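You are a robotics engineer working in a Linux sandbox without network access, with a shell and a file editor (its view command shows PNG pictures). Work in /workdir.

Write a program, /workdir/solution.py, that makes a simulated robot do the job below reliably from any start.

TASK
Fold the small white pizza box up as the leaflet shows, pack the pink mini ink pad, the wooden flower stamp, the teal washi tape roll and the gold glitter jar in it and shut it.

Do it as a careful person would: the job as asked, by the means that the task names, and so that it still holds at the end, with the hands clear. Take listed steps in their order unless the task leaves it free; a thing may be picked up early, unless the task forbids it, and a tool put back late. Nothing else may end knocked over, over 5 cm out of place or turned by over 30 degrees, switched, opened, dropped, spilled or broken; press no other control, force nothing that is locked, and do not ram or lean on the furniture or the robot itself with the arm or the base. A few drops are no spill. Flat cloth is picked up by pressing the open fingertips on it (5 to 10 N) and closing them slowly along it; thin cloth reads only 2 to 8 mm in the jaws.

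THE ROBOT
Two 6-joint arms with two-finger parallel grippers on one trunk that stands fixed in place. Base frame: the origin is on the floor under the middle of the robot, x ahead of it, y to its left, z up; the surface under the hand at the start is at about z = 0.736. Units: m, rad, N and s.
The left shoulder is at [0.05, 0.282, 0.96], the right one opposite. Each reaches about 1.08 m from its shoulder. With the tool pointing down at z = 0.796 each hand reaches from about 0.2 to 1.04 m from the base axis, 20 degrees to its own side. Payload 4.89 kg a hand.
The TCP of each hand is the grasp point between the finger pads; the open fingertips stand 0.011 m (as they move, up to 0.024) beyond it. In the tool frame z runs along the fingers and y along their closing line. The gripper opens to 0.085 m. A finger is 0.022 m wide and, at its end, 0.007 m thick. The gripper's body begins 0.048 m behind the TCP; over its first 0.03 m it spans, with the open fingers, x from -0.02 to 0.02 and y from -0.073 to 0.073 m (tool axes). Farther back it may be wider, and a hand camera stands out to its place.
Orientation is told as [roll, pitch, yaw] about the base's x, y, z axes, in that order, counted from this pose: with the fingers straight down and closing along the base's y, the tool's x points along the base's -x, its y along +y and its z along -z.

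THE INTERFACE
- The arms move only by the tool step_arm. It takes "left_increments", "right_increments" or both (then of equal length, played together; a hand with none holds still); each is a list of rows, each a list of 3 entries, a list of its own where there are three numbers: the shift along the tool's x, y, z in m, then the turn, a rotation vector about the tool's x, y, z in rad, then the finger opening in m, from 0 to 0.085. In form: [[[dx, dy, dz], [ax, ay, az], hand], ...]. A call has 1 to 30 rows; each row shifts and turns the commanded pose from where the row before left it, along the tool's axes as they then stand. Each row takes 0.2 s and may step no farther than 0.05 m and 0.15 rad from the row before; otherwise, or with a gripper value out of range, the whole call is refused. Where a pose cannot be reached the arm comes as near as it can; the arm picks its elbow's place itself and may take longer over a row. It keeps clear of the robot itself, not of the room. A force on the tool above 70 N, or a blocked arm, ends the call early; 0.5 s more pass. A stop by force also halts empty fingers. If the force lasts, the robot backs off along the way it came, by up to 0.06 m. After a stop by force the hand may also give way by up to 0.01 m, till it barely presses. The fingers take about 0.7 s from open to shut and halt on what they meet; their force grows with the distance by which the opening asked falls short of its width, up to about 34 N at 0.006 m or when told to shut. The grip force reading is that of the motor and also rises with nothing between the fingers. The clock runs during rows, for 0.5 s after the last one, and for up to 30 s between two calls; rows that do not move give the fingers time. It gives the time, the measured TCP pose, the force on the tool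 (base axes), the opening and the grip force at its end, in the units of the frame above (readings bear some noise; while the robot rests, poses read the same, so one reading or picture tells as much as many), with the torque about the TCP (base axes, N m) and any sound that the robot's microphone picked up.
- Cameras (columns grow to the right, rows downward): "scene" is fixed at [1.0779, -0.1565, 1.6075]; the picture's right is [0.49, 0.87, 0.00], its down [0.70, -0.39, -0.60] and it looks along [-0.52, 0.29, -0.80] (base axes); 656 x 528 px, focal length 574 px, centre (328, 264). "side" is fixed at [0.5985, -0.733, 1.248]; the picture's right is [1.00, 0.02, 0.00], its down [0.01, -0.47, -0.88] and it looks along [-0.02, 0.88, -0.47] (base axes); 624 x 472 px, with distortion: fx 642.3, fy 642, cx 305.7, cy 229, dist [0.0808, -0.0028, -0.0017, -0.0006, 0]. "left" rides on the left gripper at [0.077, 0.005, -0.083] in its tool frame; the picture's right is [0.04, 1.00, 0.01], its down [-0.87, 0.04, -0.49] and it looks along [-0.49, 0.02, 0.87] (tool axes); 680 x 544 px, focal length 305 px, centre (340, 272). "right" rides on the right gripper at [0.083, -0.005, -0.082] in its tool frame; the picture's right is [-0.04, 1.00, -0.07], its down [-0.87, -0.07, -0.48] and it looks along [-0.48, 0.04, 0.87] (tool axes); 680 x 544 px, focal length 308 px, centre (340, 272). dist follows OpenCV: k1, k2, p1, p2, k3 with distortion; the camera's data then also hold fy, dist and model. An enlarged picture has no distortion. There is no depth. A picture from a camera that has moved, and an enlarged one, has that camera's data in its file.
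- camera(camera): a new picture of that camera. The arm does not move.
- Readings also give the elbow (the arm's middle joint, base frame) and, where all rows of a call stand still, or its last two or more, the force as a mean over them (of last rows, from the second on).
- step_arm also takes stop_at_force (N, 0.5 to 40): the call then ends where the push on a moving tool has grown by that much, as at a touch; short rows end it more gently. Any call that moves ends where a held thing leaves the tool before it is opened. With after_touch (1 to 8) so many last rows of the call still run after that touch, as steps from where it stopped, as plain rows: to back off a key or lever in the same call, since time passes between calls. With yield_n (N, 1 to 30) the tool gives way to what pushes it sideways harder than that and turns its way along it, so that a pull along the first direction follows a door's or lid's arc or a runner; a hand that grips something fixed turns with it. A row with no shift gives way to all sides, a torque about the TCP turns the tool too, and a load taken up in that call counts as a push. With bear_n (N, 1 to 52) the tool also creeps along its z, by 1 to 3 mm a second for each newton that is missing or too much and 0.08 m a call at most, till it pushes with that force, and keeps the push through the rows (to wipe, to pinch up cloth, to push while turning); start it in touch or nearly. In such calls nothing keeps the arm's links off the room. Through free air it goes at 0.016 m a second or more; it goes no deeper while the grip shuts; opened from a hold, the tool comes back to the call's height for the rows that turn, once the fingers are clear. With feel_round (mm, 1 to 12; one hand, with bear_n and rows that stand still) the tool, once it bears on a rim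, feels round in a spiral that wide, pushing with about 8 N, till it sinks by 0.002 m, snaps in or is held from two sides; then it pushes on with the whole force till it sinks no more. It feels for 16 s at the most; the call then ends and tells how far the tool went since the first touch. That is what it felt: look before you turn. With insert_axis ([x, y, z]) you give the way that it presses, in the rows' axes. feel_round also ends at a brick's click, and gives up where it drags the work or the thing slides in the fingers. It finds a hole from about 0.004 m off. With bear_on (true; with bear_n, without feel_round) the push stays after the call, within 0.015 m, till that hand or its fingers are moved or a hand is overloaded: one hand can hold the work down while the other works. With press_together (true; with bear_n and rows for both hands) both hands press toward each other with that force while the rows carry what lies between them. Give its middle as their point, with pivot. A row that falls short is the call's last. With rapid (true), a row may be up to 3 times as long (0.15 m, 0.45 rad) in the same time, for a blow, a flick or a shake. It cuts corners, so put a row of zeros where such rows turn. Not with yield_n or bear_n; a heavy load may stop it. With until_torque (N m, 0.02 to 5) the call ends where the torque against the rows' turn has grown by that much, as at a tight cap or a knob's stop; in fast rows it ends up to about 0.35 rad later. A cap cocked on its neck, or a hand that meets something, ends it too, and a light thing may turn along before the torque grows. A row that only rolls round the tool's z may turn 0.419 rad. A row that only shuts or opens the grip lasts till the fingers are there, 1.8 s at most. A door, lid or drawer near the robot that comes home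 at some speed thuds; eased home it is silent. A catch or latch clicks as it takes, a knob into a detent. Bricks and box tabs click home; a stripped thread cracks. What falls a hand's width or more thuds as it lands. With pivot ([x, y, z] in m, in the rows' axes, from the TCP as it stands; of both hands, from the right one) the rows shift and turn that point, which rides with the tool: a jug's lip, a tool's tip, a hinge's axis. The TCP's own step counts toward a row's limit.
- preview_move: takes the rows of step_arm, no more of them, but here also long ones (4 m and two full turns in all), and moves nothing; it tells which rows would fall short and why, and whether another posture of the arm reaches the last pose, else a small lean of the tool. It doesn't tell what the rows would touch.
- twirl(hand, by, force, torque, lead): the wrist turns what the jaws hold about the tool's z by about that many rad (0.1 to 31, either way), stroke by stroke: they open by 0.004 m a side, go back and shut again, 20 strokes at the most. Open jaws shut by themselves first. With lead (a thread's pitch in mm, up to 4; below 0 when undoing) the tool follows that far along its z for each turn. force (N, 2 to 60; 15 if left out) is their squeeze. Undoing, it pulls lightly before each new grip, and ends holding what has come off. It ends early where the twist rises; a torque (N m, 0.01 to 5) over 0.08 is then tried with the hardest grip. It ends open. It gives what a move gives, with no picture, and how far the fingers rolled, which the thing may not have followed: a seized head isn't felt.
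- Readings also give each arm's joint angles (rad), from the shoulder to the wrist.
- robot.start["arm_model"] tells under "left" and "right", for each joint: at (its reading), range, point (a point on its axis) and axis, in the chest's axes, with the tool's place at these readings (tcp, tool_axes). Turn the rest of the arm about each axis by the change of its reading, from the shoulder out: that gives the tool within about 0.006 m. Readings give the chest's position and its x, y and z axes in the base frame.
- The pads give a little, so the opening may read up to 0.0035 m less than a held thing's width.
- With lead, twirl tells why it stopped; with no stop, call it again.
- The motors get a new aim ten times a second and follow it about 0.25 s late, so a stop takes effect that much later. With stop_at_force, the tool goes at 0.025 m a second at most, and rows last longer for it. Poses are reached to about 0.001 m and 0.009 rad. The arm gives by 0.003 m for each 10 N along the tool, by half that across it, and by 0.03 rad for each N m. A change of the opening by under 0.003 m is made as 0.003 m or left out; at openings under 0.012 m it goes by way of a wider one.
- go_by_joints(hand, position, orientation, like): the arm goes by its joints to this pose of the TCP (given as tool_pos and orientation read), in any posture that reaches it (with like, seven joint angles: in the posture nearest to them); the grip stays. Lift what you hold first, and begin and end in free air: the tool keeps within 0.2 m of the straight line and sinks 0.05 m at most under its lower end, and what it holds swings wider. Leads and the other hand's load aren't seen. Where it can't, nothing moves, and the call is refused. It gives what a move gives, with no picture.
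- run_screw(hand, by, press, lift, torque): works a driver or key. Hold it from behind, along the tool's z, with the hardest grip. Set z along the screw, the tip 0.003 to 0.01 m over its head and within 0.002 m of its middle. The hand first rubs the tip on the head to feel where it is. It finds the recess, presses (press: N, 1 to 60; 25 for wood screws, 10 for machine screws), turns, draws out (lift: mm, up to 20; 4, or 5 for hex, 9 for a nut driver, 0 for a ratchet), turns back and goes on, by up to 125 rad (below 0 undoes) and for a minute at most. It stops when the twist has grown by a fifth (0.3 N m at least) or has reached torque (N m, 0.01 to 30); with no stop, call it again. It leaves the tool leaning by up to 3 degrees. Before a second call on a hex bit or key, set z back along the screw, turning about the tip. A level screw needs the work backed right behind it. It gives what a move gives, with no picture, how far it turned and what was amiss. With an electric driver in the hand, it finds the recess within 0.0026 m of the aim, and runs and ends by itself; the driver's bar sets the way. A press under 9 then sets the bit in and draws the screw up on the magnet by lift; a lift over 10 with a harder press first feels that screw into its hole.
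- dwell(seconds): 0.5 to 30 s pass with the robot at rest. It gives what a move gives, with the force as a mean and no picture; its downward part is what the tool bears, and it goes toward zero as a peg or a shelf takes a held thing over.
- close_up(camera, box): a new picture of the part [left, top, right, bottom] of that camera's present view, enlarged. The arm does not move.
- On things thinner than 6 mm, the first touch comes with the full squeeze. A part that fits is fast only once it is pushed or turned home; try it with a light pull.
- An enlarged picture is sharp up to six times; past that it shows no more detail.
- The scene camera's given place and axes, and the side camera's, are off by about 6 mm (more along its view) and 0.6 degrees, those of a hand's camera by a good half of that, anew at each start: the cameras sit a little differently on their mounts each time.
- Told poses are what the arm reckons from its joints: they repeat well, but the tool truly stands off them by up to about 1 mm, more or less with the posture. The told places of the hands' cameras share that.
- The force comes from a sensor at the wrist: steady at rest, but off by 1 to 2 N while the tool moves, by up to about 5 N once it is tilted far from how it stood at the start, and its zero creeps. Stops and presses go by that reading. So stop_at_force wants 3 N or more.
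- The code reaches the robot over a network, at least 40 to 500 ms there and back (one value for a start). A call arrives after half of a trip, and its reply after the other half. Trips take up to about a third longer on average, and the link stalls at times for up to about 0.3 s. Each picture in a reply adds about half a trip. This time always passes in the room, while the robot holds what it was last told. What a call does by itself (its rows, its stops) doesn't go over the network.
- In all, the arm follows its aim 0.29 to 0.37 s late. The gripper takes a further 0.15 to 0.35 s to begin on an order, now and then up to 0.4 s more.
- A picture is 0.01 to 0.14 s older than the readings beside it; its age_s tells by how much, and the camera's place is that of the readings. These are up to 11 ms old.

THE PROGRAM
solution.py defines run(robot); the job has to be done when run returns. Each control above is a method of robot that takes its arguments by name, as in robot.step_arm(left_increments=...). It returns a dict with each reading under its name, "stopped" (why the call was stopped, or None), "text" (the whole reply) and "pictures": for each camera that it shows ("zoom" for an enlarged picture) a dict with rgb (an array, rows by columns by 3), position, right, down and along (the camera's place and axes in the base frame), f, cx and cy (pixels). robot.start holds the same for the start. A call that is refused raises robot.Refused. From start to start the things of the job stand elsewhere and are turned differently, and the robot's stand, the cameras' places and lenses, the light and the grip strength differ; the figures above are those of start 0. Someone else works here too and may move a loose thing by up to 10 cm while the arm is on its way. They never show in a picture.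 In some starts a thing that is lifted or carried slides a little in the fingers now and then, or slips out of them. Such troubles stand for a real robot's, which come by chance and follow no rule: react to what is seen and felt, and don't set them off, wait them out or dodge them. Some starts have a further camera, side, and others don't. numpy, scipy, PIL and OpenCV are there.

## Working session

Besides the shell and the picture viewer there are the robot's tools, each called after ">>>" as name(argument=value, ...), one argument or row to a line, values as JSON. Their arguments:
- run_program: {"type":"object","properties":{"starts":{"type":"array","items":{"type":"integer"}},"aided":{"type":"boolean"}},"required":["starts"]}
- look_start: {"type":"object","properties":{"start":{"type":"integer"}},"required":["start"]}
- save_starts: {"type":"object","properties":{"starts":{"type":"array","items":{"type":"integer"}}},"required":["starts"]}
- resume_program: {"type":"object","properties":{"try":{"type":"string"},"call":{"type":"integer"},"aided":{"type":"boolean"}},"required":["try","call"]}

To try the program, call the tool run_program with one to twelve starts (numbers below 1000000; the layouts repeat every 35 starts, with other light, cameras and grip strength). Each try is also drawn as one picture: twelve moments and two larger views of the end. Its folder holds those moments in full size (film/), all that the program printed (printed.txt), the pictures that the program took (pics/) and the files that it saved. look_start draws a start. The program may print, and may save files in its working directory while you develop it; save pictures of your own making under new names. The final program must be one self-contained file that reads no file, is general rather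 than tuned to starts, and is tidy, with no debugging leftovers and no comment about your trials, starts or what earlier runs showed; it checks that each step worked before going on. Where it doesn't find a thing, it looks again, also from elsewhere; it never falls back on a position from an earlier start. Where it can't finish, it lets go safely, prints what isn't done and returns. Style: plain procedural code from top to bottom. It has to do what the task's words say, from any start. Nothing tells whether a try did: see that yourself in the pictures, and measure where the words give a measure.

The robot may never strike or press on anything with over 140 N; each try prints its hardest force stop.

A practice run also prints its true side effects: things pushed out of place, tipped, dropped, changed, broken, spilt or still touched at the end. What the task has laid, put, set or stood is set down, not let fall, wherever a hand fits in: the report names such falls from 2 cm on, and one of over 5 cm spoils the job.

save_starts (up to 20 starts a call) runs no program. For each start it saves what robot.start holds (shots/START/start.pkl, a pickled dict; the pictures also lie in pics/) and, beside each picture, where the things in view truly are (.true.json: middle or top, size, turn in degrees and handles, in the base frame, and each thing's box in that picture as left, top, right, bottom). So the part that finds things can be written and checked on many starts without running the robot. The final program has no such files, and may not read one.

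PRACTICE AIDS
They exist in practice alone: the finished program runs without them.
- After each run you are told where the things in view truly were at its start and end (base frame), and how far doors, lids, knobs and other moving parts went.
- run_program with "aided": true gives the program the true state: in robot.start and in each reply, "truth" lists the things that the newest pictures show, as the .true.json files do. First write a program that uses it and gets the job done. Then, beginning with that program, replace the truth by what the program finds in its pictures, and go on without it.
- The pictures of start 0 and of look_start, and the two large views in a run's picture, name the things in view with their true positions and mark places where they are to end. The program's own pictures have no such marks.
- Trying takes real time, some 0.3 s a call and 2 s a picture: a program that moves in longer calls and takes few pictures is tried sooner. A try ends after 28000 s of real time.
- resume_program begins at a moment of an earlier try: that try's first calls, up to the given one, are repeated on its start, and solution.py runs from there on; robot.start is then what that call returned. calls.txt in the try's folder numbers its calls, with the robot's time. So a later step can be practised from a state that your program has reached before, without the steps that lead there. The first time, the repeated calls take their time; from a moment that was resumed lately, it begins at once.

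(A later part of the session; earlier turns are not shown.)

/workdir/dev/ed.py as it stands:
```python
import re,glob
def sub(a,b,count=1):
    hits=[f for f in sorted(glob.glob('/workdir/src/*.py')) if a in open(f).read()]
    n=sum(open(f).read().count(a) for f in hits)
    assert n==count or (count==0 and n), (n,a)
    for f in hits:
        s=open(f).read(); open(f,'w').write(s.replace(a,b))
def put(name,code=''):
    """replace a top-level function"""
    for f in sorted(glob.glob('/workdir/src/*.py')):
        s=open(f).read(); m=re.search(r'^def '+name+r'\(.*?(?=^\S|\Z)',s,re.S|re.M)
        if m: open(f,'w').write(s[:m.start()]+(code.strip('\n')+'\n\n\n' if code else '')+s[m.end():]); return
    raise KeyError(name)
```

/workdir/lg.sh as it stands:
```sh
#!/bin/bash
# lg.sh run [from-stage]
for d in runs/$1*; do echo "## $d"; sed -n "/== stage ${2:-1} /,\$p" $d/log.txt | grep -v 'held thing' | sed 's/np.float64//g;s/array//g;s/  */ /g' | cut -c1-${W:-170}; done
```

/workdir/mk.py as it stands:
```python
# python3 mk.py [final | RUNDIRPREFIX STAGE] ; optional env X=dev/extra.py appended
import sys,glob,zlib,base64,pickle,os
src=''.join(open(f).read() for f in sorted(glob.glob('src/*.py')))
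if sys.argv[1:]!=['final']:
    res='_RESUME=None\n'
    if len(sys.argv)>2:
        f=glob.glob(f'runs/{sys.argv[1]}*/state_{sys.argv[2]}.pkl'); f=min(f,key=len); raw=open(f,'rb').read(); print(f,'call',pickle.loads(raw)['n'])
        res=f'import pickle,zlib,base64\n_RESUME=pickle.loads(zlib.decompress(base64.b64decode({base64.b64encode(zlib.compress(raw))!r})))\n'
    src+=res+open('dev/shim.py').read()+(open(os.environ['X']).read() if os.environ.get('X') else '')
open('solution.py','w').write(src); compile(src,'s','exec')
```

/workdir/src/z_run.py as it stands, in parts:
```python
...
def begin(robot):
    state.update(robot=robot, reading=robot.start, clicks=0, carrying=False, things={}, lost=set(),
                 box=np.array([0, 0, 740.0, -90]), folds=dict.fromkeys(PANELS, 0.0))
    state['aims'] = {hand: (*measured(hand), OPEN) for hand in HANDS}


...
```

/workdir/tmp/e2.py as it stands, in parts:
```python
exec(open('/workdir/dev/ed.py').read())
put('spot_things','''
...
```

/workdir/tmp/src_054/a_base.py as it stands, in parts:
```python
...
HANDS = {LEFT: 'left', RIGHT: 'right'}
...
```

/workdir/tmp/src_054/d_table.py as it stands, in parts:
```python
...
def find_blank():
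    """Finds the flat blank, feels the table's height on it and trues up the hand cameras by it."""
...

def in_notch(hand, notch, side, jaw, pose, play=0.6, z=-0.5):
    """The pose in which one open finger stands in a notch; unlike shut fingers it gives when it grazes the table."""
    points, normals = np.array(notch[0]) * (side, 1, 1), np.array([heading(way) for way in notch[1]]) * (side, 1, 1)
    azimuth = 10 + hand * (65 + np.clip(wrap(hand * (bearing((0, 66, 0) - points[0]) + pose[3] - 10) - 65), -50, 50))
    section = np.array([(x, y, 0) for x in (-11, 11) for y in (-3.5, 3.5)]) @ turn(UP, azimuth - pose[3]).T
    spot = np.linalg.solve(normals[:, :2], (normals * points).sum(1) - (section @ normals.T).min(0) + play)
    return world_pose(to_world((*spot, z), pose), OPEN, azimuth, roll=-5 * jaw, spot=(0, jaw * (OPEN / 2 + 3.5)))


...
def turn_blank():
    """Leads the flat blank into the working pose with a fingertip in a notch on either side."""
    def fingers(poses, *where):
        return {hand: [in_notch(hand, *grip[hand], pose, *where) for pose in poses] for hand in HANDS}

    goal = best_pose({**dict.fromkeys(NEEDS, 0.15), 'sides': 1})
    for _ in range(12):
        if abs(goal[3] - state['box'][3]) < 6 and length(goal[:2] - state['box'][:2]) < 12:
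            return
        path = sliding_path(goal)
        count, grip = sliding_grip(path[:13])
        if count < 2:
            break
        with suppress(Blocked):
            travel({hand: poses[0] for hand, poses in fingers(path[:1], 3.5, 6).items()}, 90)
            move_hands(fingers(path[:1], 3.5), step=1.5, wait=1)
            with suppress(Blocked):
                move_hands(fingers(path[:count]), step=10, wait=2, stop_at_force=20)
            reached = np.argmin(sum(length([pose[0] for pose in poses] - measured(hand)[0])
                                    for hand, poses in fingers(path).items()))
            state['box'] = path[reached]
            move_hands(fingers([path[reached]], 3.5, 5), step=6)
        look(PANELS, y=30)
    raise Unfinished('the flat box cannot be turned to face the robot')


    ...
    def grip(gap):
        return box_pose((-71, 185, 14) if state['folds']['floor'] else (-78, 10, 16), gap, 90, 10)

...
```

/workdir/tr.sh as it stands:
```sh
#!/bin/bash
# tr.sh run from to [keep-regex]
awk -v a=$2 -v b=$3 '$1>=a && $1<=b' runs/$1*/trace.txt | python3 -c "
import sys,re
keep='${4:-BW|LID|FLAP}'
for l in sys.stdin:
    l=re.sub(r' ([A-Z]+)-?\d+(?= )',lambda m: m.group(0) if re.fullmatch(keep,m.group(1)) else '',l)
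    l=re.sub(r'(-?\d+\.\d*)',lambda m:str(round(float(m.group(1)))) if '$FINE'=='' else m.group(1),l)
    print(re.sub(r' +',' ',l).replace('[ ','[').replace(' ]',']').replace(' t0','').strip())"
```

>>> resume_program(
  try="052_start48",
  call=354,
  aided=true,
)

```text
start 48: the program ran to its end; ended at 1790 s after 217 calls; force stops 0; side effects: none; picture: runs/055_start48/film.png
truly, at the start (base frame, m): small white pizza box middle [0.782, 0.181, 0.733], turned -140.0 degrees; pink mini ink pad middle [0.776, -0.109, 0.751], turned 178.0 degrees; small white pizza box inside top [0.783, 0.179, 0.734], turned -140.0 degrees; wooden flower stamp middle [0.736, -0.168, 0.752], turned -12.0 degrees; teal washi tape roll middle [0.677, -0.101, 0.749], turned -171.0 degrees; gold glitter jar middle [0.634, -0.171, 0.754], turned 174.0 degrees; small goods board middle [0.708, -0.132, 0.735], turned -113.0 degrees; small white pizza box right front ear middle [0.642, 0.198, 0.733], turned to 0.0 degrees (shut 90.0, open 0.0); small white pizza box inner wall middle [0.688, 0.294, 0.733], turned to 0.0 degrees (shut 90.0, open 0.0); small white pizza box wall top middle [0.702, 0.276, 0.733], turned to 0.0 degrees (shut 90.0, open 0.0); small white pizza box front wall middle [0.717, 0.259, 0.733], turned to -0.0 degrees (shut 90.0, open 0.0); small white pizza box right side middle [0.707, 0.119, 0.733], turned to 0.0 degrees (shut 90.0, open 0.0); small white pizza box right lid wing middle [0.842, -0.028, 0.733], turned to 0.0 degrees (shut 90.0, open 0.0); small white pizza box left front ear middle [0.79, 0.321, 0.733], turned to 0.0 degrees (shut 90.0, open 0.0); flowered tea towel middle [0.761, -0.5, 0.752], its own corners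 [[0.777, -0.351, 0.732], [0.818, -0.49, 0.734], [0.688, -0.567, 0.732], [0.78, -0.503, 0.795]], 22% lying open; small white pizza box right back ear middle [0.772, 0.042, 0.733], turned to 0.0 degrees (shut 90.0, open 0.0)
truly, at the end (base frame, m): small white pizza box middle [0.664, 0.114, 0.733], turned -86.0 degrees; pink mini ink pad middle [0.696, 0.145, 0.745], turned 93.0 degrees; small white pizza box inside top [0.665, 0.114, 0.734], turned -86.0 degrees; wooden flower stamp middle [0.63, 0.149, 0.747], turned -86.0 degrees; teal washi tape roll middle [0.637, 0.079, 0.744], turned 139.0 degrees; gold glitter jar middle [0.703, 0.077, 0.748], turned -131.0 degrees; small white pizza box left lid wing middle [0.664, 0.186, 0.756], turned to 90.2 degrees (shut 90.0, open 0.0); small white pizza box right lid wing middle [0.673, 0.043, 0.756], turned to 94.1 degrees (shut 90.0, open 0.0); small white pizza box left side middle [0.659, 0.191, 0.752], turned to 89.1 degrees (shut 90.0, open 0.0); small white pizza box right side middle [0.668, 0.037, 0.752], turned to 89.1 degrees (shut 90.0, open 0.0); small white pizza box lid middle [0.671, 0.114, 0.771], turned to 93.8 degrees (shut 90.0, open 0.0); small white pizza box wall top middle [0.585, 0.109, 0.773], turned to 77.4 degrees (shut 90.0, open 0.0); small white pizza box right back ear middle [0.745, 0.064, 0.752], turned to 89.5 degrees (shut 90.0, open 0.0); small white pizza box left back ear middle [0.738, 0.173, 0.752], turned to 89.4 degrees (shut 90.0, open 0.0); small white pizza box left front ear middle [0.582, 0.161, 0.752], turned to 89.5 degrees (shut 90.0, open 0.0); small white pizza box right front ear middle [0.589, 0.056, 0.752], turned to 89.5 degrees (shut 90.0, open 0.0)
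truly, parts that move: small white pizza box right front ear turns from 90 (shut) to 0 (open) degrees: 0 at the start, -16.9 to 153.7 on the way, 89.5 at the end; small white pizza box inner wall turns from 90 (shut) to 0 (open) degrees: 0 at the start, 0 to 126.2 on the way, 101.3 at the end; small white pizza box wall top turns from 90 (shut) to 0 (open) degrees: 0 at the start, -0.1 to 79.9 on the way, 77.4 at the end; small white pizza box front wall turns from 90 (shut) to 0 (open) degrees: -0 at the start, -0.1 to 90.8 on the way, 89.4 at the end; small white pizza box right side turns from 90 (shut) to 0 (open) degrees: 0 at the start, 0 to 141.8 on the way, 89.1 at the end; small white pizza box right lid wing turns from 90 (shut) to 0 (open) degrees: 0 at the start, 0 to 157.8 on the way, 94.1 at the end; small white pizza box left front ear turns from 90 (shut) to 0 (open) degrees: 0 at the start, -23 to 153.4 on the way, 89.5 at the end; small white pizza box right back ear turns from 90 (shut) to 0 (open) degrees: 0 at the start, -16.9 to 154.8 on the way, 89.5 at the end
The box is folded, packed and shut.
```

```bash
cd /workdir && grep -E "spot|pack|>>" runs/055_start48/log.txt | cut -c1-110 | head -40
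```

```text
[354 1003s] == stage 16 pack_things () [620.8 112.9 731.  -86. ]
[368 1024s] spot 400 g90/1 t84/3 i88/1 s82/1
[374 1056s] spot 62
[375 1066s] pack tape roll [ 8.  50.  44.5]
[379 1076s] spot 150 t91/1 i82/2 s78/0 g91/1
[385 1102s] >> ['stopped in row 11 (right hand): the held thing left the tool; the commanded pose is now the m
[391 1113s] spot 62 t73/3
[392 1123s] pack glitter jar [ 8.  50.  35.4]
[396 1133s] spot 150 i75/1 s81/0 g91/0
[406 1165s] spot 62 t74/3
[407 1175s] pack glitter jar [ 8.  50.  34.3]
[411 1185s] spot 150 i76/1 s81/0 g93/1
[415 1198s] spot 150 i83/1 s82/0 g92/1
[429 1240s] spot 62 t74/3 g87/2
[430 1251s] pack ink pad [ 7.5 90.  54.5]
[434 1261s] spot 150 i86/1 s81/0
[448 1308s] spot 62 t75/3 i77/1 g90/1
[449 1319s] pack stamp [  7.5 -10.   34. ]
[453 1329s] spot 150 s81/0
[459 1354s] >> ['stopped in row 14 (right hand): the held thing left the tool; the commanded pose is now the m
[465 1364s] spot 62 t75/3 i77/1 g90/1
[466 1374s] pack stamp [ -2.1 -10.   33. ]
[470 1383s] spot 150 t86/2 i66/3 g91/3
[474 1396s] spot 150 t86/2 i66/3 s79/1 g91/2
[478 1420s] spot 150 t84/3 s76/0 g91/3
[494 1486s] spot 62 t75/2 i77/1 g90/1
[495 1508s] pack stamp [  7.3 115.   43.2]
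[499 1518s] spot 150 s89/1
[505 1556s] >> ['stopped in row 13 (right hand): the held thing left the tool; the commanded pose is now the m
[511 1565s] spot 62 t74/3 i78/1 g90/1
[512 1586s] pack stamp [ -0.6 100.   46. ]
[516 1596s] spot 150 t85/3 s87/2 g91/3
[520 1619s] spot 150 t80/4 s86/0 g91/4
[534 1671s] spot 62 t76/2 i77/1 s90/0 g90/0
```

View /workdir/runs/055_start48/film.png

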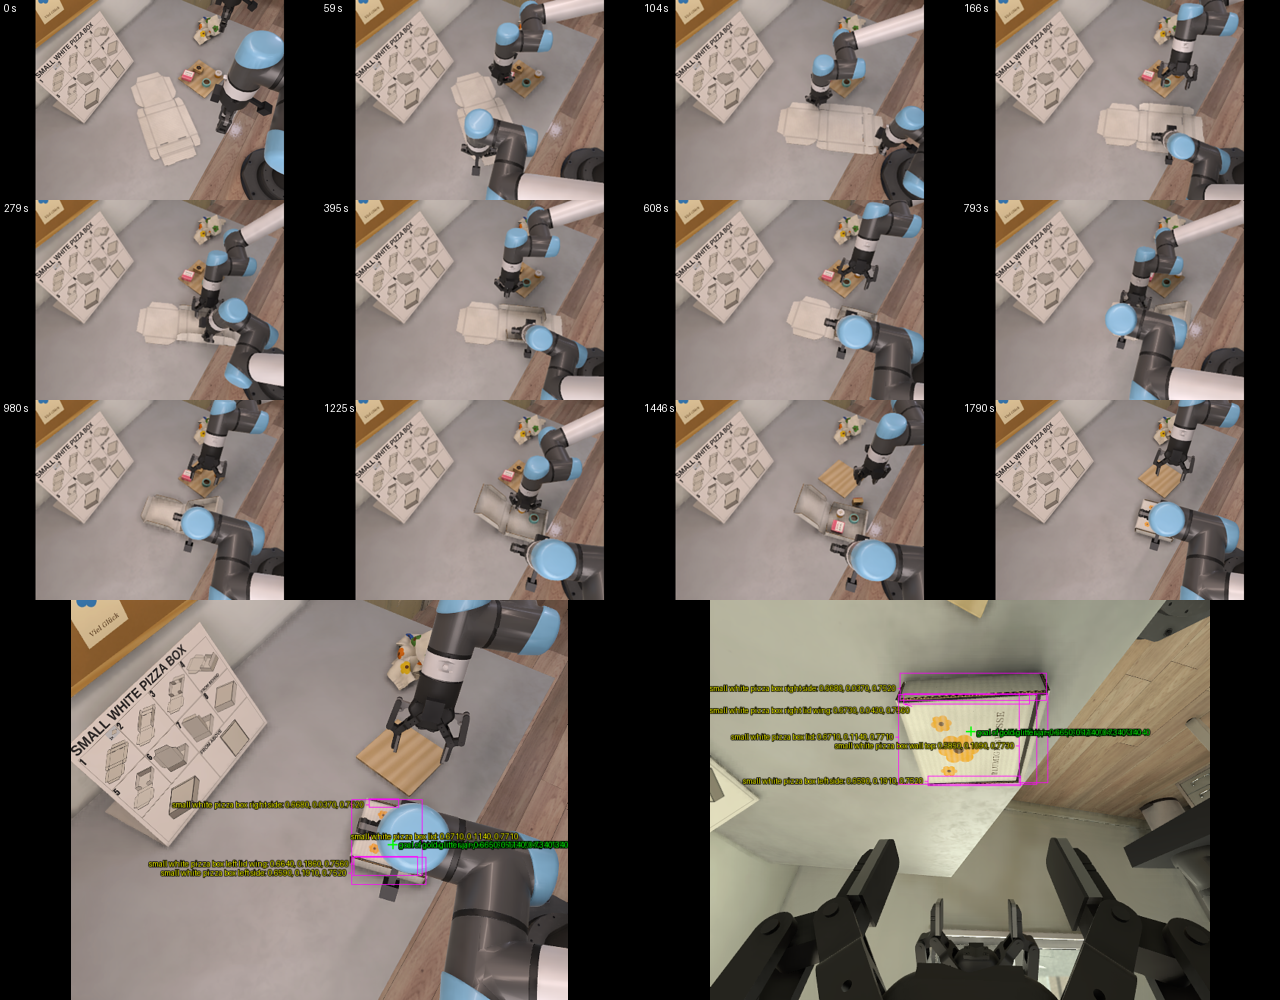

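```bash
cd /workdir && ./tr.sh 055_start48 474 530 | cut -c1-90; ./lg.sh 054_start80 2 | head -12 | cut -c1-170
```

```text
475 r[178 -6 170] F[-1 -1 -2] g85 true [1 0 2] y-86
476 r[177 -6 162] F[0 -1 -2] g85 BW42 true [1 0 2] y-86
477 BW42 true [1 0 2] y-86
479 r[124 -29 178] F[0 0 -1] g57 BW42 true [1 0 2] y-86
480 r[124 -29 56] F[0 -1 -1] g57 BW42 true [1 0 2] y-86
481 r[124 -29 7] F[0 -1 0] g57 BW42 true [1 0 2] y-86
482 r[124 -29 7] F[0 -1 0] g47 BW42 true [1 0 2] y-86
483 r[124 -29 52] F[0 0 -1] g47 BW42 true [1 0 2] y-86
484 r[289 72 50] F[-3 1 -3] g47 true [1 0 2] y-86
485 r[285 97 51] F[-4 -3 -5] g47 true [1 0 2] y-86
486 r[285 97 25] F[-4 -3 -5] g47 true [1 0 2] y-86
487 r[284 97 18] F[-4 -3 -3] g47 true [1 0 2] y-86
488 r[284 97 18] F[-4 -2 -4] g56 true [1 0 2] y-86
489 r[288 97 60] F[-4 -2 -5] g56 true [1 0 2] y-86
490 l[-94 -1 186] F[-1 -1 0] g85 r[94 4 176] F[-2 -2 -2] g85 true [1 0 2] y-86
491 l[-90 -1 185] F[-1 -1 -1] g85 r[90 0 184] F[-2 -2 -3] g85 true [1 0 2] y-86
492 true [1 0 2] y-86
495 l[-200 -20 220] F[0 -1 -1] g85 BW42 true [0 0 2] y-86
496 r[342 103 170] F[-1 -2 -2] g85 true [0 0 2] y-86
497 r[342 103 162] F[-1 -1 -1] g85 true [0 0 2] y-86
498 true [0 0 2] y-86
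500 r[306 98 180] F[1 0 -1] g48 true [0 0 2] y-86
501 r[306 98 54] F[0 -1 0] g48 true [0 0 2] y-86
502 r[307 97 13] F[0 -1 0] g48 true [0 0 2] y-86
503 r[307 97 13] F[0 -1 0] g34 true [0 0 2] y-86
504 r[306 97 51] F[0 0 -1] g34 true [0 0 2] y-86
505 r[110 -11 50] F[0 -1 -1] g0 BW42 true [0 0 2] y-86
506 r[109 -11 50] F[0 -1 -1] g10 BW42 true [0 0 2] y-86
507 r[110 -11 60] F[1 -1 -1] g10 BW42 true [0 0 2] y-86
508 l[-90 0 185] F[-1 -1 -1] g85 r[84 0 173] F[-2 -2 -3] g85 true [0 0 2] y-86
509 true [0 0 2] y-86
512 l[-200 -20 220] F[0 -1 -1] g85 BW42 true [1 0 2] y-86
513 r[164 12 170] F[0 -1 -1] g85 BW42 true [1 0 2] y-86
514 r[164 13 162] F[-1 -1 -2] g85 BW42 true [1 0 2] y-86
515 BW42 true [1 0 2] y-86
517 r[198 -22 170] F[-1 -1 -1] g85 true [1 0 2] y-86
518 r[198 -21 163] F[-1 -1 -1] g85 true [1 0 2] y-86
519 true [1 0 2] y-86
521 r[145 -45 181] F[1 0 0] g47 true [1 0 2] y-86
522 r[145 -46 55] F[0 -1 0] g47 BW42 true [1 0 2] y-86
523 r[145 -45 5] F[1 -1 0] g47 BW42 true [1 0 2] y-86
524 r[145 -45 5] F[1 -1 0] g35 BW42 true [1 0 2] y-86
525 r[145 -46 51] F[1 -1 -1] g35 BW42 true [1 0 2] y-86
526 r[-37 -33 51] F[1 0 -1] g35 BW42 true [1 0 2] y-86
527 r[-36 -33 20] F[1 -1 0] g35 BW42 true [1 0 2] y-86
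528 r[-36 -33 5] F[0 -1 1] g35 BW42 true [1 0 2] y-86
529 r[-36 -33 5] F[0 -1 0] g44 BW42 true [1 0 2] y-86
530 r[-36 -33 60] F[1 -1 -1] g44 BW42 true [1 0 2] y-86
## runs/054_start80
[23 48s] == stage 2 turn_blank () [470.9 282.8 734.9 9.6]
[23 48s] best_pose [470.9 202.8 734.9 -82. ]
[27 63s] >> ["stopped in row 4 (left hand): the force on the tool changed by as much as was asked; the commanded pose
[33 70s] look d [-0.4 1.3 1. ] q0.95 | true [-0.6 0.6 2.1] y6 t0
[37 85s] >> ["stopped in row 10 (left hand): the force on the tool changed by as much as was asked; the commanded pos
[43 92s] look d [-0.2 0.7 1.1] q0.95 | true [-0.8 0.7 2.1] y-11 t0
[53 119s] look d [1.3 1.4 0.7] q0.95 | true [-0.5 -0.5 2.1] y-64 t0
[63 140s] look d [ 0.3 3.6 -0.3] q0.93 | true [ 0.4 -0.2 2.1] y-82 t0
[77 160s] spot 400 t87/1 i83/3 g90/1 s84/1
[81 194s] w 44.900000000000006
[84 204s] >> ["stopped in row 10 (right hand): the force on the tool changed by as much as was asked; the commanded po
```

```bash
cd /workdir && cp -r src tmp/src_055 && ./tr.sh 054_start80 23 63 | cut -c1-130; for s in 77 76 62; do echo $s; ./tr.sh 054_start$s 23 48 | cut -c1-110 | grep -E "\[-?[0-9]+ -?[0-9]+ -?[0-2]\] F"; done
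```

```text
24 l[-76 175 92] F[0 0 0] g85 r[127 -124 90] F[0 0 0] g85 true [-1 0 2] y10
25 l[-77 176 10] F[0 -1 1] g85 r[127 -124 9] F[0 0 1] g85 true [-1 0 2] y10
26 l[-77 176 4] F[0 -1 3] g86 r[127 -123 4] F[1 0 2] g85 true [-1 0 2] y10
27 l[-62 172 4] F[1 -1 2] g86 r[114 -132 4] F[-2 -1 2] g85 true [-4 -3 2] y6
28 l[-78 176 9] F[1 -1 0] g85 r[126 -124 8] F[0 0 0] g85 true [-1 2 2] y6
29 l[-33 113 185] F[0 -1 -1] g85 r[31 -54 183] F[-1 0 0] g85 true [-1 2 2] y6
30 l[-31 115 185] F[0 0 0] g85 r[30 -55 186] F[0 0 0] g85 true [-1 2 2] y6
31 true [-1 2 2] y6
34 l[-76 176 90] F[0 -1 0] g85 r[126 -124 91] F[0 0 1] g85 true [-1 1 2] y6
35 l[-77 175 9] F[1 -1 0] g85 r[126 -124 10] F[0 0 0] g85 true [-1 1 2] y6
36 l[-77 175 4] F[0 0 4] g85 r[126 -124 4] F[0 0 3] g85 true [-1 1 2] y6
37 l[-22 167 4] F[1 -2 4] g86 r[73 -171 4] F[-1 -1 2] g85 true [-9 -16 2] y-11
38 l[-78 176 8] F[1 -1 0] g85 r[126 -123 8] F[0 0 0] g85 true [-1 1 2] y-11
39 l[-58 101 184] F[1 0 0] g85 r[54 -40 184] F[0 0 0] g85 true [-1 1 2] y-11
40 l[-54 101 184] F[1 0 0] g85 r[55 -41 185] F[0 0 0] g85 true [-1 1 2] y-11
41 true [-1 1 2] y-11
44 l[-127 98 90] F[0 0 0] g85 r[127 -124 89] F[0 0 1] g85 true [-1 1 2] y-11
45 l[-127 98 10] F[0 0 0] g85 r[126 -123 9] F[0 0 1] g85 true [-1 1 2] y-11
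46 l[-126 98 4] F[-1 0 3] g86 r[126 -124 4] F[0 0 4] g85 true [-1 1 2] y-11
47 l[12 109 4] F[-1 0 2] g86 r[-13 -214 4] F[1 1 3] g86 true [8 -42 2] y-63
48 l[-126 97 8] F[0 0 0] g85 r[126 -124 8] F[0 0 0] g85 true [-1 1 2] y-64
49 l[-89 32 184] F[0 0 0] g85 r[91 29 184] F[-1 0 0] g85 true [-1 1 2] y-64
50 l[-90 30 185] F[0 0 -1] g85 r[91 29 185] F[-1 -1 0] g85 true [-1 1 2] y-64
51 true [-1 1 2] y-64
54 l[-127 98 90] F[0 0 0] g85 r[110 88 89] F[0 0 0] g85 true [0 0 2] y-64
55 l[-127 98 10] F[0 0 0] g85 r[110 87 10] F[1 0 0] g85 true [0 0 2] y-64
56 l[-127 99 4] F[0 -1 2] g85 r[110 87 4] F[0 0 1] g85 true [0 0 2] y-64
57 l[-64 122 4] F[-1 0 1] g85 r[156 51 4] F[0 0 1] g85 true [14 2 2] y-82
58 l[-121 93 9] F[0 0 0] g85 r[123 95 9] F[-1 0 0] g85 true [-3 1 2] y-82
59 l[-90 30 185] F[1 0 -1] g85 r[90 29 185] F[-1 -1 0] g85 true [-3 1 2] y-82
60 l[-90 30 185] F[1 0 0] g85 r[90 30 185] F[0 -1 0] g85 true [-3 1 2] y-82
61 true [-3 1 2] y-82
77
76
62
```

```bash
cd /workdir && cat src/e_fold.py
```

```text
# ---------------------------------------------------------------- folding

LID_PANELS = ['back', 'lid', 'flap', *both('wing')]
FRONT_PANELS = ['front', 'top', 'inner']
FLAT_AFTER_SIDES = ['floor', *FRONT_PANELS, *LID_PANELS]
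FLAT_AFTER_FRONT = ['floor', *LID_PANELS]
TRAY_PANELS = both('side', 'back ear')
OPEN_BOX = ['floor', *TRAY_PANELS, *LID_PANELS]


def pad_pose(hand, crease, way, out, z, lean=0):
    """One finger's rubber pad faces a crease from beyond it, so far out and so high."""
    jaw = 1 if abs(wrap(way - 10 * hand)) < 90 else -1
    return box_pose(np.r_[crease, z] + out * heading(way), 40, way + 90 * jaw, lean, 10 * jaw, (11, -20 * jaw))


def lift_edge(hand, crease, way, width, squeeze):
    """Presses a pad against the cut edge of a flat panel and takes it up by friction; tells if it came along."""
    def pad(out, z):
        return pad_pose(hand, crease, way, out, z)

    travel({hand: pad(width + 6, 7)})
    free = reading(hand, 'ft_force')
    move(hand, pad(width + 5, 0.6), step=3)
    squeeze = press(hand, lambda depth: pad(width - depth, 0.6), squeeze, 1.3 * squeeze)
    move(hand, *[pad(width * cos(a) - squeeze, 0.9 + 0.92 * width * sin(a)) for a in range(4, 53, 4)], step=10, wait=1)
    felt = length(reading(hand, 'ft_force') - free) > 4
    move(hand, pad(width + 10, 32), pad(width + 10, 55), step=15)
    return felt


def fold_over(hand, crease, way, width, angle, seconds):
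    """Folds a lifted panel well past upright and keeps it there, for it springs back by about half."""
    def pad(out, z):
        return pad_pose(hand, crease, way, out, z, 8)

    def arc(a):
        return pad((width - 7) * cos(a) + 1.5 * sin(a), 1.5 + (width - 7) * sin(a) - 1.5 * cos(a))

    travel({hand: pad(width + 7, 5)})
    move(hand, pad(0.88 * width, 5), pad(0.66 * width, 0.4 * width), *map(arc, np.linspace(60, angle, 8)), step=6)
    call('dwell', seconds=seconds)
    move(hand, *map(arc, np.linspace(angle, 50, 6)), pad(30, 60), step=10)


def fold_panel(name, hand, crease, way, width, angle, rest, holder, firm):
    """Lifts a panel and folds it over to the angle, until it rests about where it should."""
    folds = state['folds']
    for attempt in range(7):
        with suppress(Blocked):
            hold_down(-hand, *holder)
            if folds[name] < 17:
                folds[name] = 28 * lift_edge(hand, crease, way, width, 17 + attempt / 2)
            else:
                fold_over(hand, crease, way, width, angle, 12 if rest > 70 else 0.5)
                folds[name] = rest
        look([panel for panel in firm if panel != name], [name], y=min(crease[1], 230))
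        if folds[name] >= rest - 3 - attempt:
            return
    raise Unfinished('a panel of the box does not stay folded')


def sweep_ear(side, end, start, angle):
    """Swings the ear at the front (-1) or back (+1) end of a side wall inward with the shut fingers."""
    tilt = min(state['folds']['side', side], 88)
    up_wall, off_wall = np.array([side * cos(tilt), 0, sin(tilt)]), np.array([-side * sin(tilt), 0, cos(tilt)])
    along_wall, corner = np.array([0, end, 0]), np.array([76.5 * side, 78.2 * end, 1.5])

    def finger(a, height=13):
        point = (corner + height * up_wall + 30 * (along_wall * cos(a) + off_wall * sin(a))
                 - 13.5 * (off_wall * cos(a) - along_wall * sin(a)))
        return box_pose(point, 0, inward(side), 12)

    travel({side: finger(start)})
    move(side, *map(finger, np.linspace(start, angle, 17)), step=10, wait=2)
    move(side, *map(finger, (125, 95, 65)), finger(60, 65), step=15)


def nudge_side(side, x):
    def finger(x, z):
        return box_pose((x * side, 0, z), 0, inward(side), 12, spot=(-11, 0))

    travel({side: finger(100, 28)})
    move(side, finger(x, 28), step=6, wait=8)
    move(side, finger(95, 28), finger(95, 70), step=20)


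def fold_ears(side):
    folds, ears = state['folds'], {-1: ('front ear', side), 1: ('back ear', side)}
    for attempt in range(4):
        with suppress(Blocked):
            hold_down(-side, -30 * side, 0, gap=50)
            for end, ear in ears.items():
                if folds[ear] < 70:
                    sweep_ear(side, end, max(folds[ear], 0) - 32, 156 + 4 * attempt)
                    folds[ear] = 80
            nudge_side(side, 75.5 - 1.5 * attempt)
        look(FLAT_AFTER_SIDES, [('side', side), *ears.values()])
        if folds['side', side] >= 80 - attempt and min(folds[ear] for ear in ears.values()) >= 70 - 4 * attempt:
            return
    raise Unfinished('an ear does not stay folded in')


def on_inner_wall(front, top, inner, along, off):
    """The y and z of a point so far along the inner wall and so far off its outer face."""
    point = np.array([-81.6, 1.5])
    for angle, width in ((front, 39.1), (front + top, 6.6), (front + top + inner, along)):
        point = point + width * np.array([-cos(angle), sin(angle)])
    return point - off * np.array([sin(angle), cos(angle)])


def rolling_finger(y, z, gap=0, roll=0):
    return box_pose((0, y, z), gap, inward(RIGHT), roll=roll, spot=(0, -gap / 2))


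def raise_front_wall():
    """Gets under the lifted inner wall and pushes the front wall up by it."""
    travel({RIGHT: rolling_finger(-182, 5)})
    move(RIGHT, *[rolling_finger(y, z) for y, z in ((-171, 5), (-164, 16), (-156.7, 22), (-148, 24), (-140, 25))],
         step=4, wait=1)
    rising = [on_inner_wall(front, 14, inner, along, 8) - (5, 7.5)
              for front, inner, along in ((12, 72, 25), (35, 70, 27), (60, 70, 28), (72, 73, 28), (77, 81, 28))]
    move(RIGHT, *[rolling_finger(*point) for point in rising], rolling_finger(*rising[-1], 0, 5), step=5, wait=1)
    for gap in (13, 20, 28):
        move(RIGHT, rolling_finger(*rising[-1], gap, 5), step=2, wait=1)


def catch_front_wall():
    """Stands a front wall that has sprung half open up again with the rear finger."""
    travel({RIGHT: rolling_finger(-50, 48, 75, -20)})
    move(RIGHT, rolling_finger(-30, 54, 75, -20), rolling_finger(-16, 62, 75, -20), step=4)
    for gap in (65, 55, 46, 38, 32):
        move(RIGHT, rolling_finger(-86.5 + gap * cos(20), 37 + gap * sin(20), gap, -20), step=4, wait=1)


def roll_inner_wall():
    """With the jaws astride the front wall, turns the inner wall down over the ears."""
    for a, roll, back in ((0, -15, 3), (15, -20, 3), (30, -20, 2.5), (42, -15, 1.5), (52, -10, 0), (62, -5, 0),
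                          (71, 0, 0)):
        y, z = -80.5 + 24 * cos(a) + 1.5 * sin(a) + a / 18, 46 - 26 * sin(a) + 1.5 * cos(a) - a / 18
        move(RIGHT, rolling_finger(y - back, z, (y + 84) / cos(roll), roll), step=3, wait=2)


def lock_front_wall():
    """Squeezes the double wall while the other hand bears on its top, until the tabs click into their slots."""
    clicks = state['clicks']
    move(RIGHT, box_pose((0, -75, 10), 24, inward(RIGHT)), step=3, wait=1)
    move(RIGHT, box_pose((0, -78.2, 11), 0, inward(RIGHT)), wait=4)
    above, pressed = (box_pose((-58, -77, z), 0, inward(LEFT), 30, spot=(11, 0)) for z in (50, 34))
    travel({LEFT: box_pose((-85, 30, 70), 0, inward(LEFT), 30)})
    travel({LEFT: above})
    move(LEFT, pressed, step=2, wait=1)
    for _ in range(6):
        set_gap(RIGHT, 12.5)
        if state['clicks'] >= clicks + 2:
            break
        set_gap(RIGHT, 0)
    move(LEFT, raised(above, 75))
    set_gap(RIGHT, 40)


def fold_front():
    folds, clicks = state['folds'], state['clicks']
    for attempt in range(7):
        with suppress(Blocked):
            hold_down(LEFT, -5, 40, force=34)
            if folds['inner'] < 15:
                folds['inner'] = 26 * lift_edge(RIGHT, (0, -122.7), -90, 41.3, 18 + attempt / 2)
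            else:
                (catch_front_wall if folds['front'] else raise_front_wall)()
                folds.update(front=52, top=33, inner=73)
                roll_inner_wall()
                lock_front_wall()
        if state['clicks'] > clicks:
            folds.update(front=89.5, top=80, inner=99)
            look(LID_PANELS, both('side', 'back ear'))
            return
        look([*FLAT_AFTER_FRONT, *both('side', 'back ear')], [] if folds['front'] else ['inner'], y=-110)
    raise Unfinished('the front wall is not locked')


def tray_finger(angle, radius, below, roll):
    """The rear finger's pad meets the tilted tray's front edge, with its tip so far below that."""
    point = 0, 81.6 - radius * cos(angle) + below * sin(roll), 2 + radius * sin(angle) - below * cos(roll)
    return box_pose(point, 70, inward(RIGHT), roll=-roll, spot=(0, 35))


def fold_back_wall():
    """With the lid held down, stands the tray on its back wall; the box then lies on its lid."""
    folds = state['folds']
    for _ in range(4):
        bent = max(folds['back'], folds['floor'])
        with suppress(Blocked):
            hold_down(LEFT, -10, 205, height=170)
            if bent < 15:
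                travel({RIGHT: tray_finger(0, 177, -4, 10)})
                move(RIGHT, tray_finger(0, 160, -4, 10), step=4, wait=1)
                move(RIGHT, *[tray_finger(a, 160 + a / 25, -4, 10) for a in range(5, 56, 5)], step=20, wait=5)
                move(RIGHT, tray_finger(35, 163, -4, 10), tray_finger(22, 167, -4, 10), step=12)
                move(RIGHT, tray_finger(20, 185, 0, 30), step=12)
            else:
                travel({RIGHT: tray_finger(bent, 185, 0, 30)}, 170)
            start = max(bent, 20) - 5
            move(RIGHT, tray_finger(start, 185, 18, 30), tray_finger(start, 165, 18, 30), step=8)
            arc = [tray_finger(a, 165, np.interp(a, [45, 99], [18, 30]), np.interp(a, [40, 80], [30, 10]))
                   for a in np.linspace(start, 99, 18)]
            move(RIGHT, *arc, step=20)
            call('dwell', seconds=20)
            move(RIGHT, *arc[:2:-1], tray_finger(35, 190, 18, 30), tray_finger(48, 200, 0, 10), step=20)
        folds.update(floor=42, back=0)
        views = views_of_box(150, 185)
        if fit_box(views, state['box'], LID_PANELS)[2] < 0.62:
            folds.update(floor=0, back=25)
            look(TRAY_PANELS, ['back'], y=60)
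        else:
            look(LID_PANELS, ['floor'], y=150)
        if max(folds['floor'], folds['back']) > 32:
            return
    raise Unfinished('the back wall does not stay folded')


def tip_back():
    """Lays the tray back on its floor."""
    def finger(a):
        point = 20, 81.6 - 110 * cos(a) + 6 * sin(a), 1.5 + 110 * sin(a) + 6 * cos(a)
        return box_pose(point, 0, inward(RIGHT), 27, spot=(11, 0))

    for _ in range(4):
        if not state['folds']['floor']:
            return
        with suppress(Blocked):
            travel({RIGHT: finger(65)}, 160)
            move(RIGHT, *map(finger, range(60, -1, -5)), step=8)
            state['folds'].update(floor=0, back=state['folds']['floor'])
        look(OPEN_BOX, y=60)
    raise Unfinished('the box does not stand on its floor')


def fold_box():
    find_blank()
    turn_blank()
    for side in (RIGHT, LEFT):
        fold_panel(('side', side), side, (76.5 * side, 0), 90 - 90 * side, 39.5, 154, 85, (-50 * side, 0, 70),
                   FLAT_AFTER_SIDES)
    for side in HANDS:
        fold_ears(side)
    make_room_for('front', FLAT_AFTER_SIDES)
    fold_front()
    make_room_for('lid', LID_PANELS)
    fold_back_wall()
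    for side in (RIGHT, LEFT):
        fold_panel(('wing', side), side, (72.35 * side, 185), 90 - 90 * side, 31.15, 168, 93, (-30 * side, 195, 70),
                   OPEN_BOX)
    fold_panel('flap', LEFT, (-15, 273.7), 90, 30.8, 115, 55, (20, 190, 0, 32), OPEN_BOX)
    make_room_for('packing', OPEN_BOX)
    tip_back()
```

```bash
cd /workdir && for s in 80 77 76 62; do echo $s; awk '$1<64' runs/054_start$s/trace.txt | grep -E "^[0-9]+ l\[[^]]* [2-5]\.[0-9 ]\] F" | sed -E 's/ +/ /g; s/true.*//' | cut -c1-130; done; grep -n "force" runs/054_start80/calls.txt | head -5; sed -n 27,28p runs/054_start80/calls.txt | cut -c1-400
```

```text
80
26 l[-76.8 175.6 3.9] F[-0. -0.6 3.3] g85.7 r[ 126.6 -123.3 4.1] F[ 1. -0.1 2.2] g85.2 
27 l[-61.6 172.1 3.6] F[ 1.1 -1.1 2.2] g85.7 r[ 114.3 -132.5 3.9] F[-1.5 -1. 2. ] g85.2 
36 l[-77. 175.1 4. ] F[-0. -0.1 3.9] g85.2 r[ 126. -123.5 4.2] F[ 0.3 -0.1 2.8] g85.2 
37 l[-22.5 167.3 3.6] F[ 0.9 -1.6 3.8] g85.7 r[ 72.8 -170.8 4.4] F[-1. -0.7 2.2] g85.2 
46 l[-126.5 98.1 4.2] F[-0.6 -0. 3.3] g85.7 r[ 126.4 -123.5 4.2] F[ 0.3 -0.4 3.6] g85.2 
47 l[ 12.2 109.3 3.6] F[-1.2 -0.1 1.7] g85.7 r[ -13.4 -214.3 3.9] F[1. 0.6 3.1] g85.7 
56 l[-126.9 98.6 4.3] F[-0.4 -0.7 1.9] g85.2 r[109.8 87.4 4.2] F[ 0.2 -0.2 1.3] g85.2 
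57 l[-63.5 122.2 4.2] F[-0.7 -0.5 0.8] g85.2 r[156.4 51.1 4.4] F[-0. -0.3 0.8] g85.2 
77
27 l[-127.5 98. 4.1] F[-0.9 0.3 2.6] g85.6 r[ 126.4 -123.8 4. ] F[0.6 0. 2.2] g85.2 
28 l[-19.2 137.5 3.4] F[-1.2 0.6 2.2] g85.6 r[ 4.5 -173. 3.2] F[-0.2 -0.8 2.7] g85.6 
76
28 l[-125.9 -124.1 4.2] F[-0.4 -0.3 0.2] g85.1 r[127.2 99.1 4.3] F[ 0.6 -0.3 2.7] g85.1 
29 l[ -90. -220.6 4.4] F[-0.5 -0. 0.2] g85.1 r[109.8 32.5 4.4] F[1.3 2. 3.1] g85.1 
62
27 l[ 62.6 147. 4.3] F[-0.6 -0.1 1.7] g85.1 r[ -43.1 -162. 3.9] F[ 0.5 -0.5 2.1] g85.1 
28 l[ 50.8 117.2 4. ] F[0.7 1.6 2.4] g85.1 r[ -91.7 -160.6 3.6] F[ 0.4 -0.4 0.8] g85.1 
36 l[-126.5 99.3 3.7] F[-0.2 0.1 3.1] g85.8 r[ 43. -161.7 3.7] F[-0.5 -0.4 2.2] g85.1 
37 l[-141.1 89.6 3.8] F[-0.2 2.4 3.2] g85.1 r[-203. -205.7 3.4] F[ 2.8 -0.4 5. ] g85.1 
38 l[-137.2 72.1 3.6] F[0.6 3. 4.2] g85.8 r[-253.2 -206.8 3.8] F[2.3 0.2 3.4] g85.1 
47 l[-126.3 98.2 3.9] F[-0.3 0.1 2.9] g85.1 r[ 126.7 -123.6 3.8] F[0.6 0.1 2.6] g85.1 
48 l[-96.2 84.4 4. ] F[0.3 0.4 0. ] g85.1 r[ 101.7 -169.2 3.6] F[0.4 1.5 2.2] g85.1 
27 62.7 s step_arm
28 64.1 s step_arm
```

```bash
cd /workdir && cat > tmp/e3.py <<'E'
exec(open('/workdir/dev/ed.py').read())
sub("def in_notch(hand, notch, side, jaw, pose, play=0.6, z=-0.5):","def in_notch(hand, notch, side, jaw, pose, play=0, z=0):")
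sub('''    def fingers(poses, *where):
        return {hand: [in_notch(hand, *grip[hand], pose, *where) for pose in poses] for hand in HANDS}
''','''    def fingers(poses, play=0.6, z=0.6):
        return {hand: [in_notch(hand, *grip[hand], pose, play, z - attempt / 10) for pose in poses] for hand in HANDS}
''')
sub('''    for _ in range(12):
        if abs(goal[3]''','''    for attempt in range(12):
        if abs(goal[3]''')
E
python3 tmp/e3.py; cat > dev/x4.py <<'E'
def run(robot):
    begin(robot); find_blank(); turn_blank()
E
X=dev/x4.py python3 mk.py
```

```text
(no output)
```

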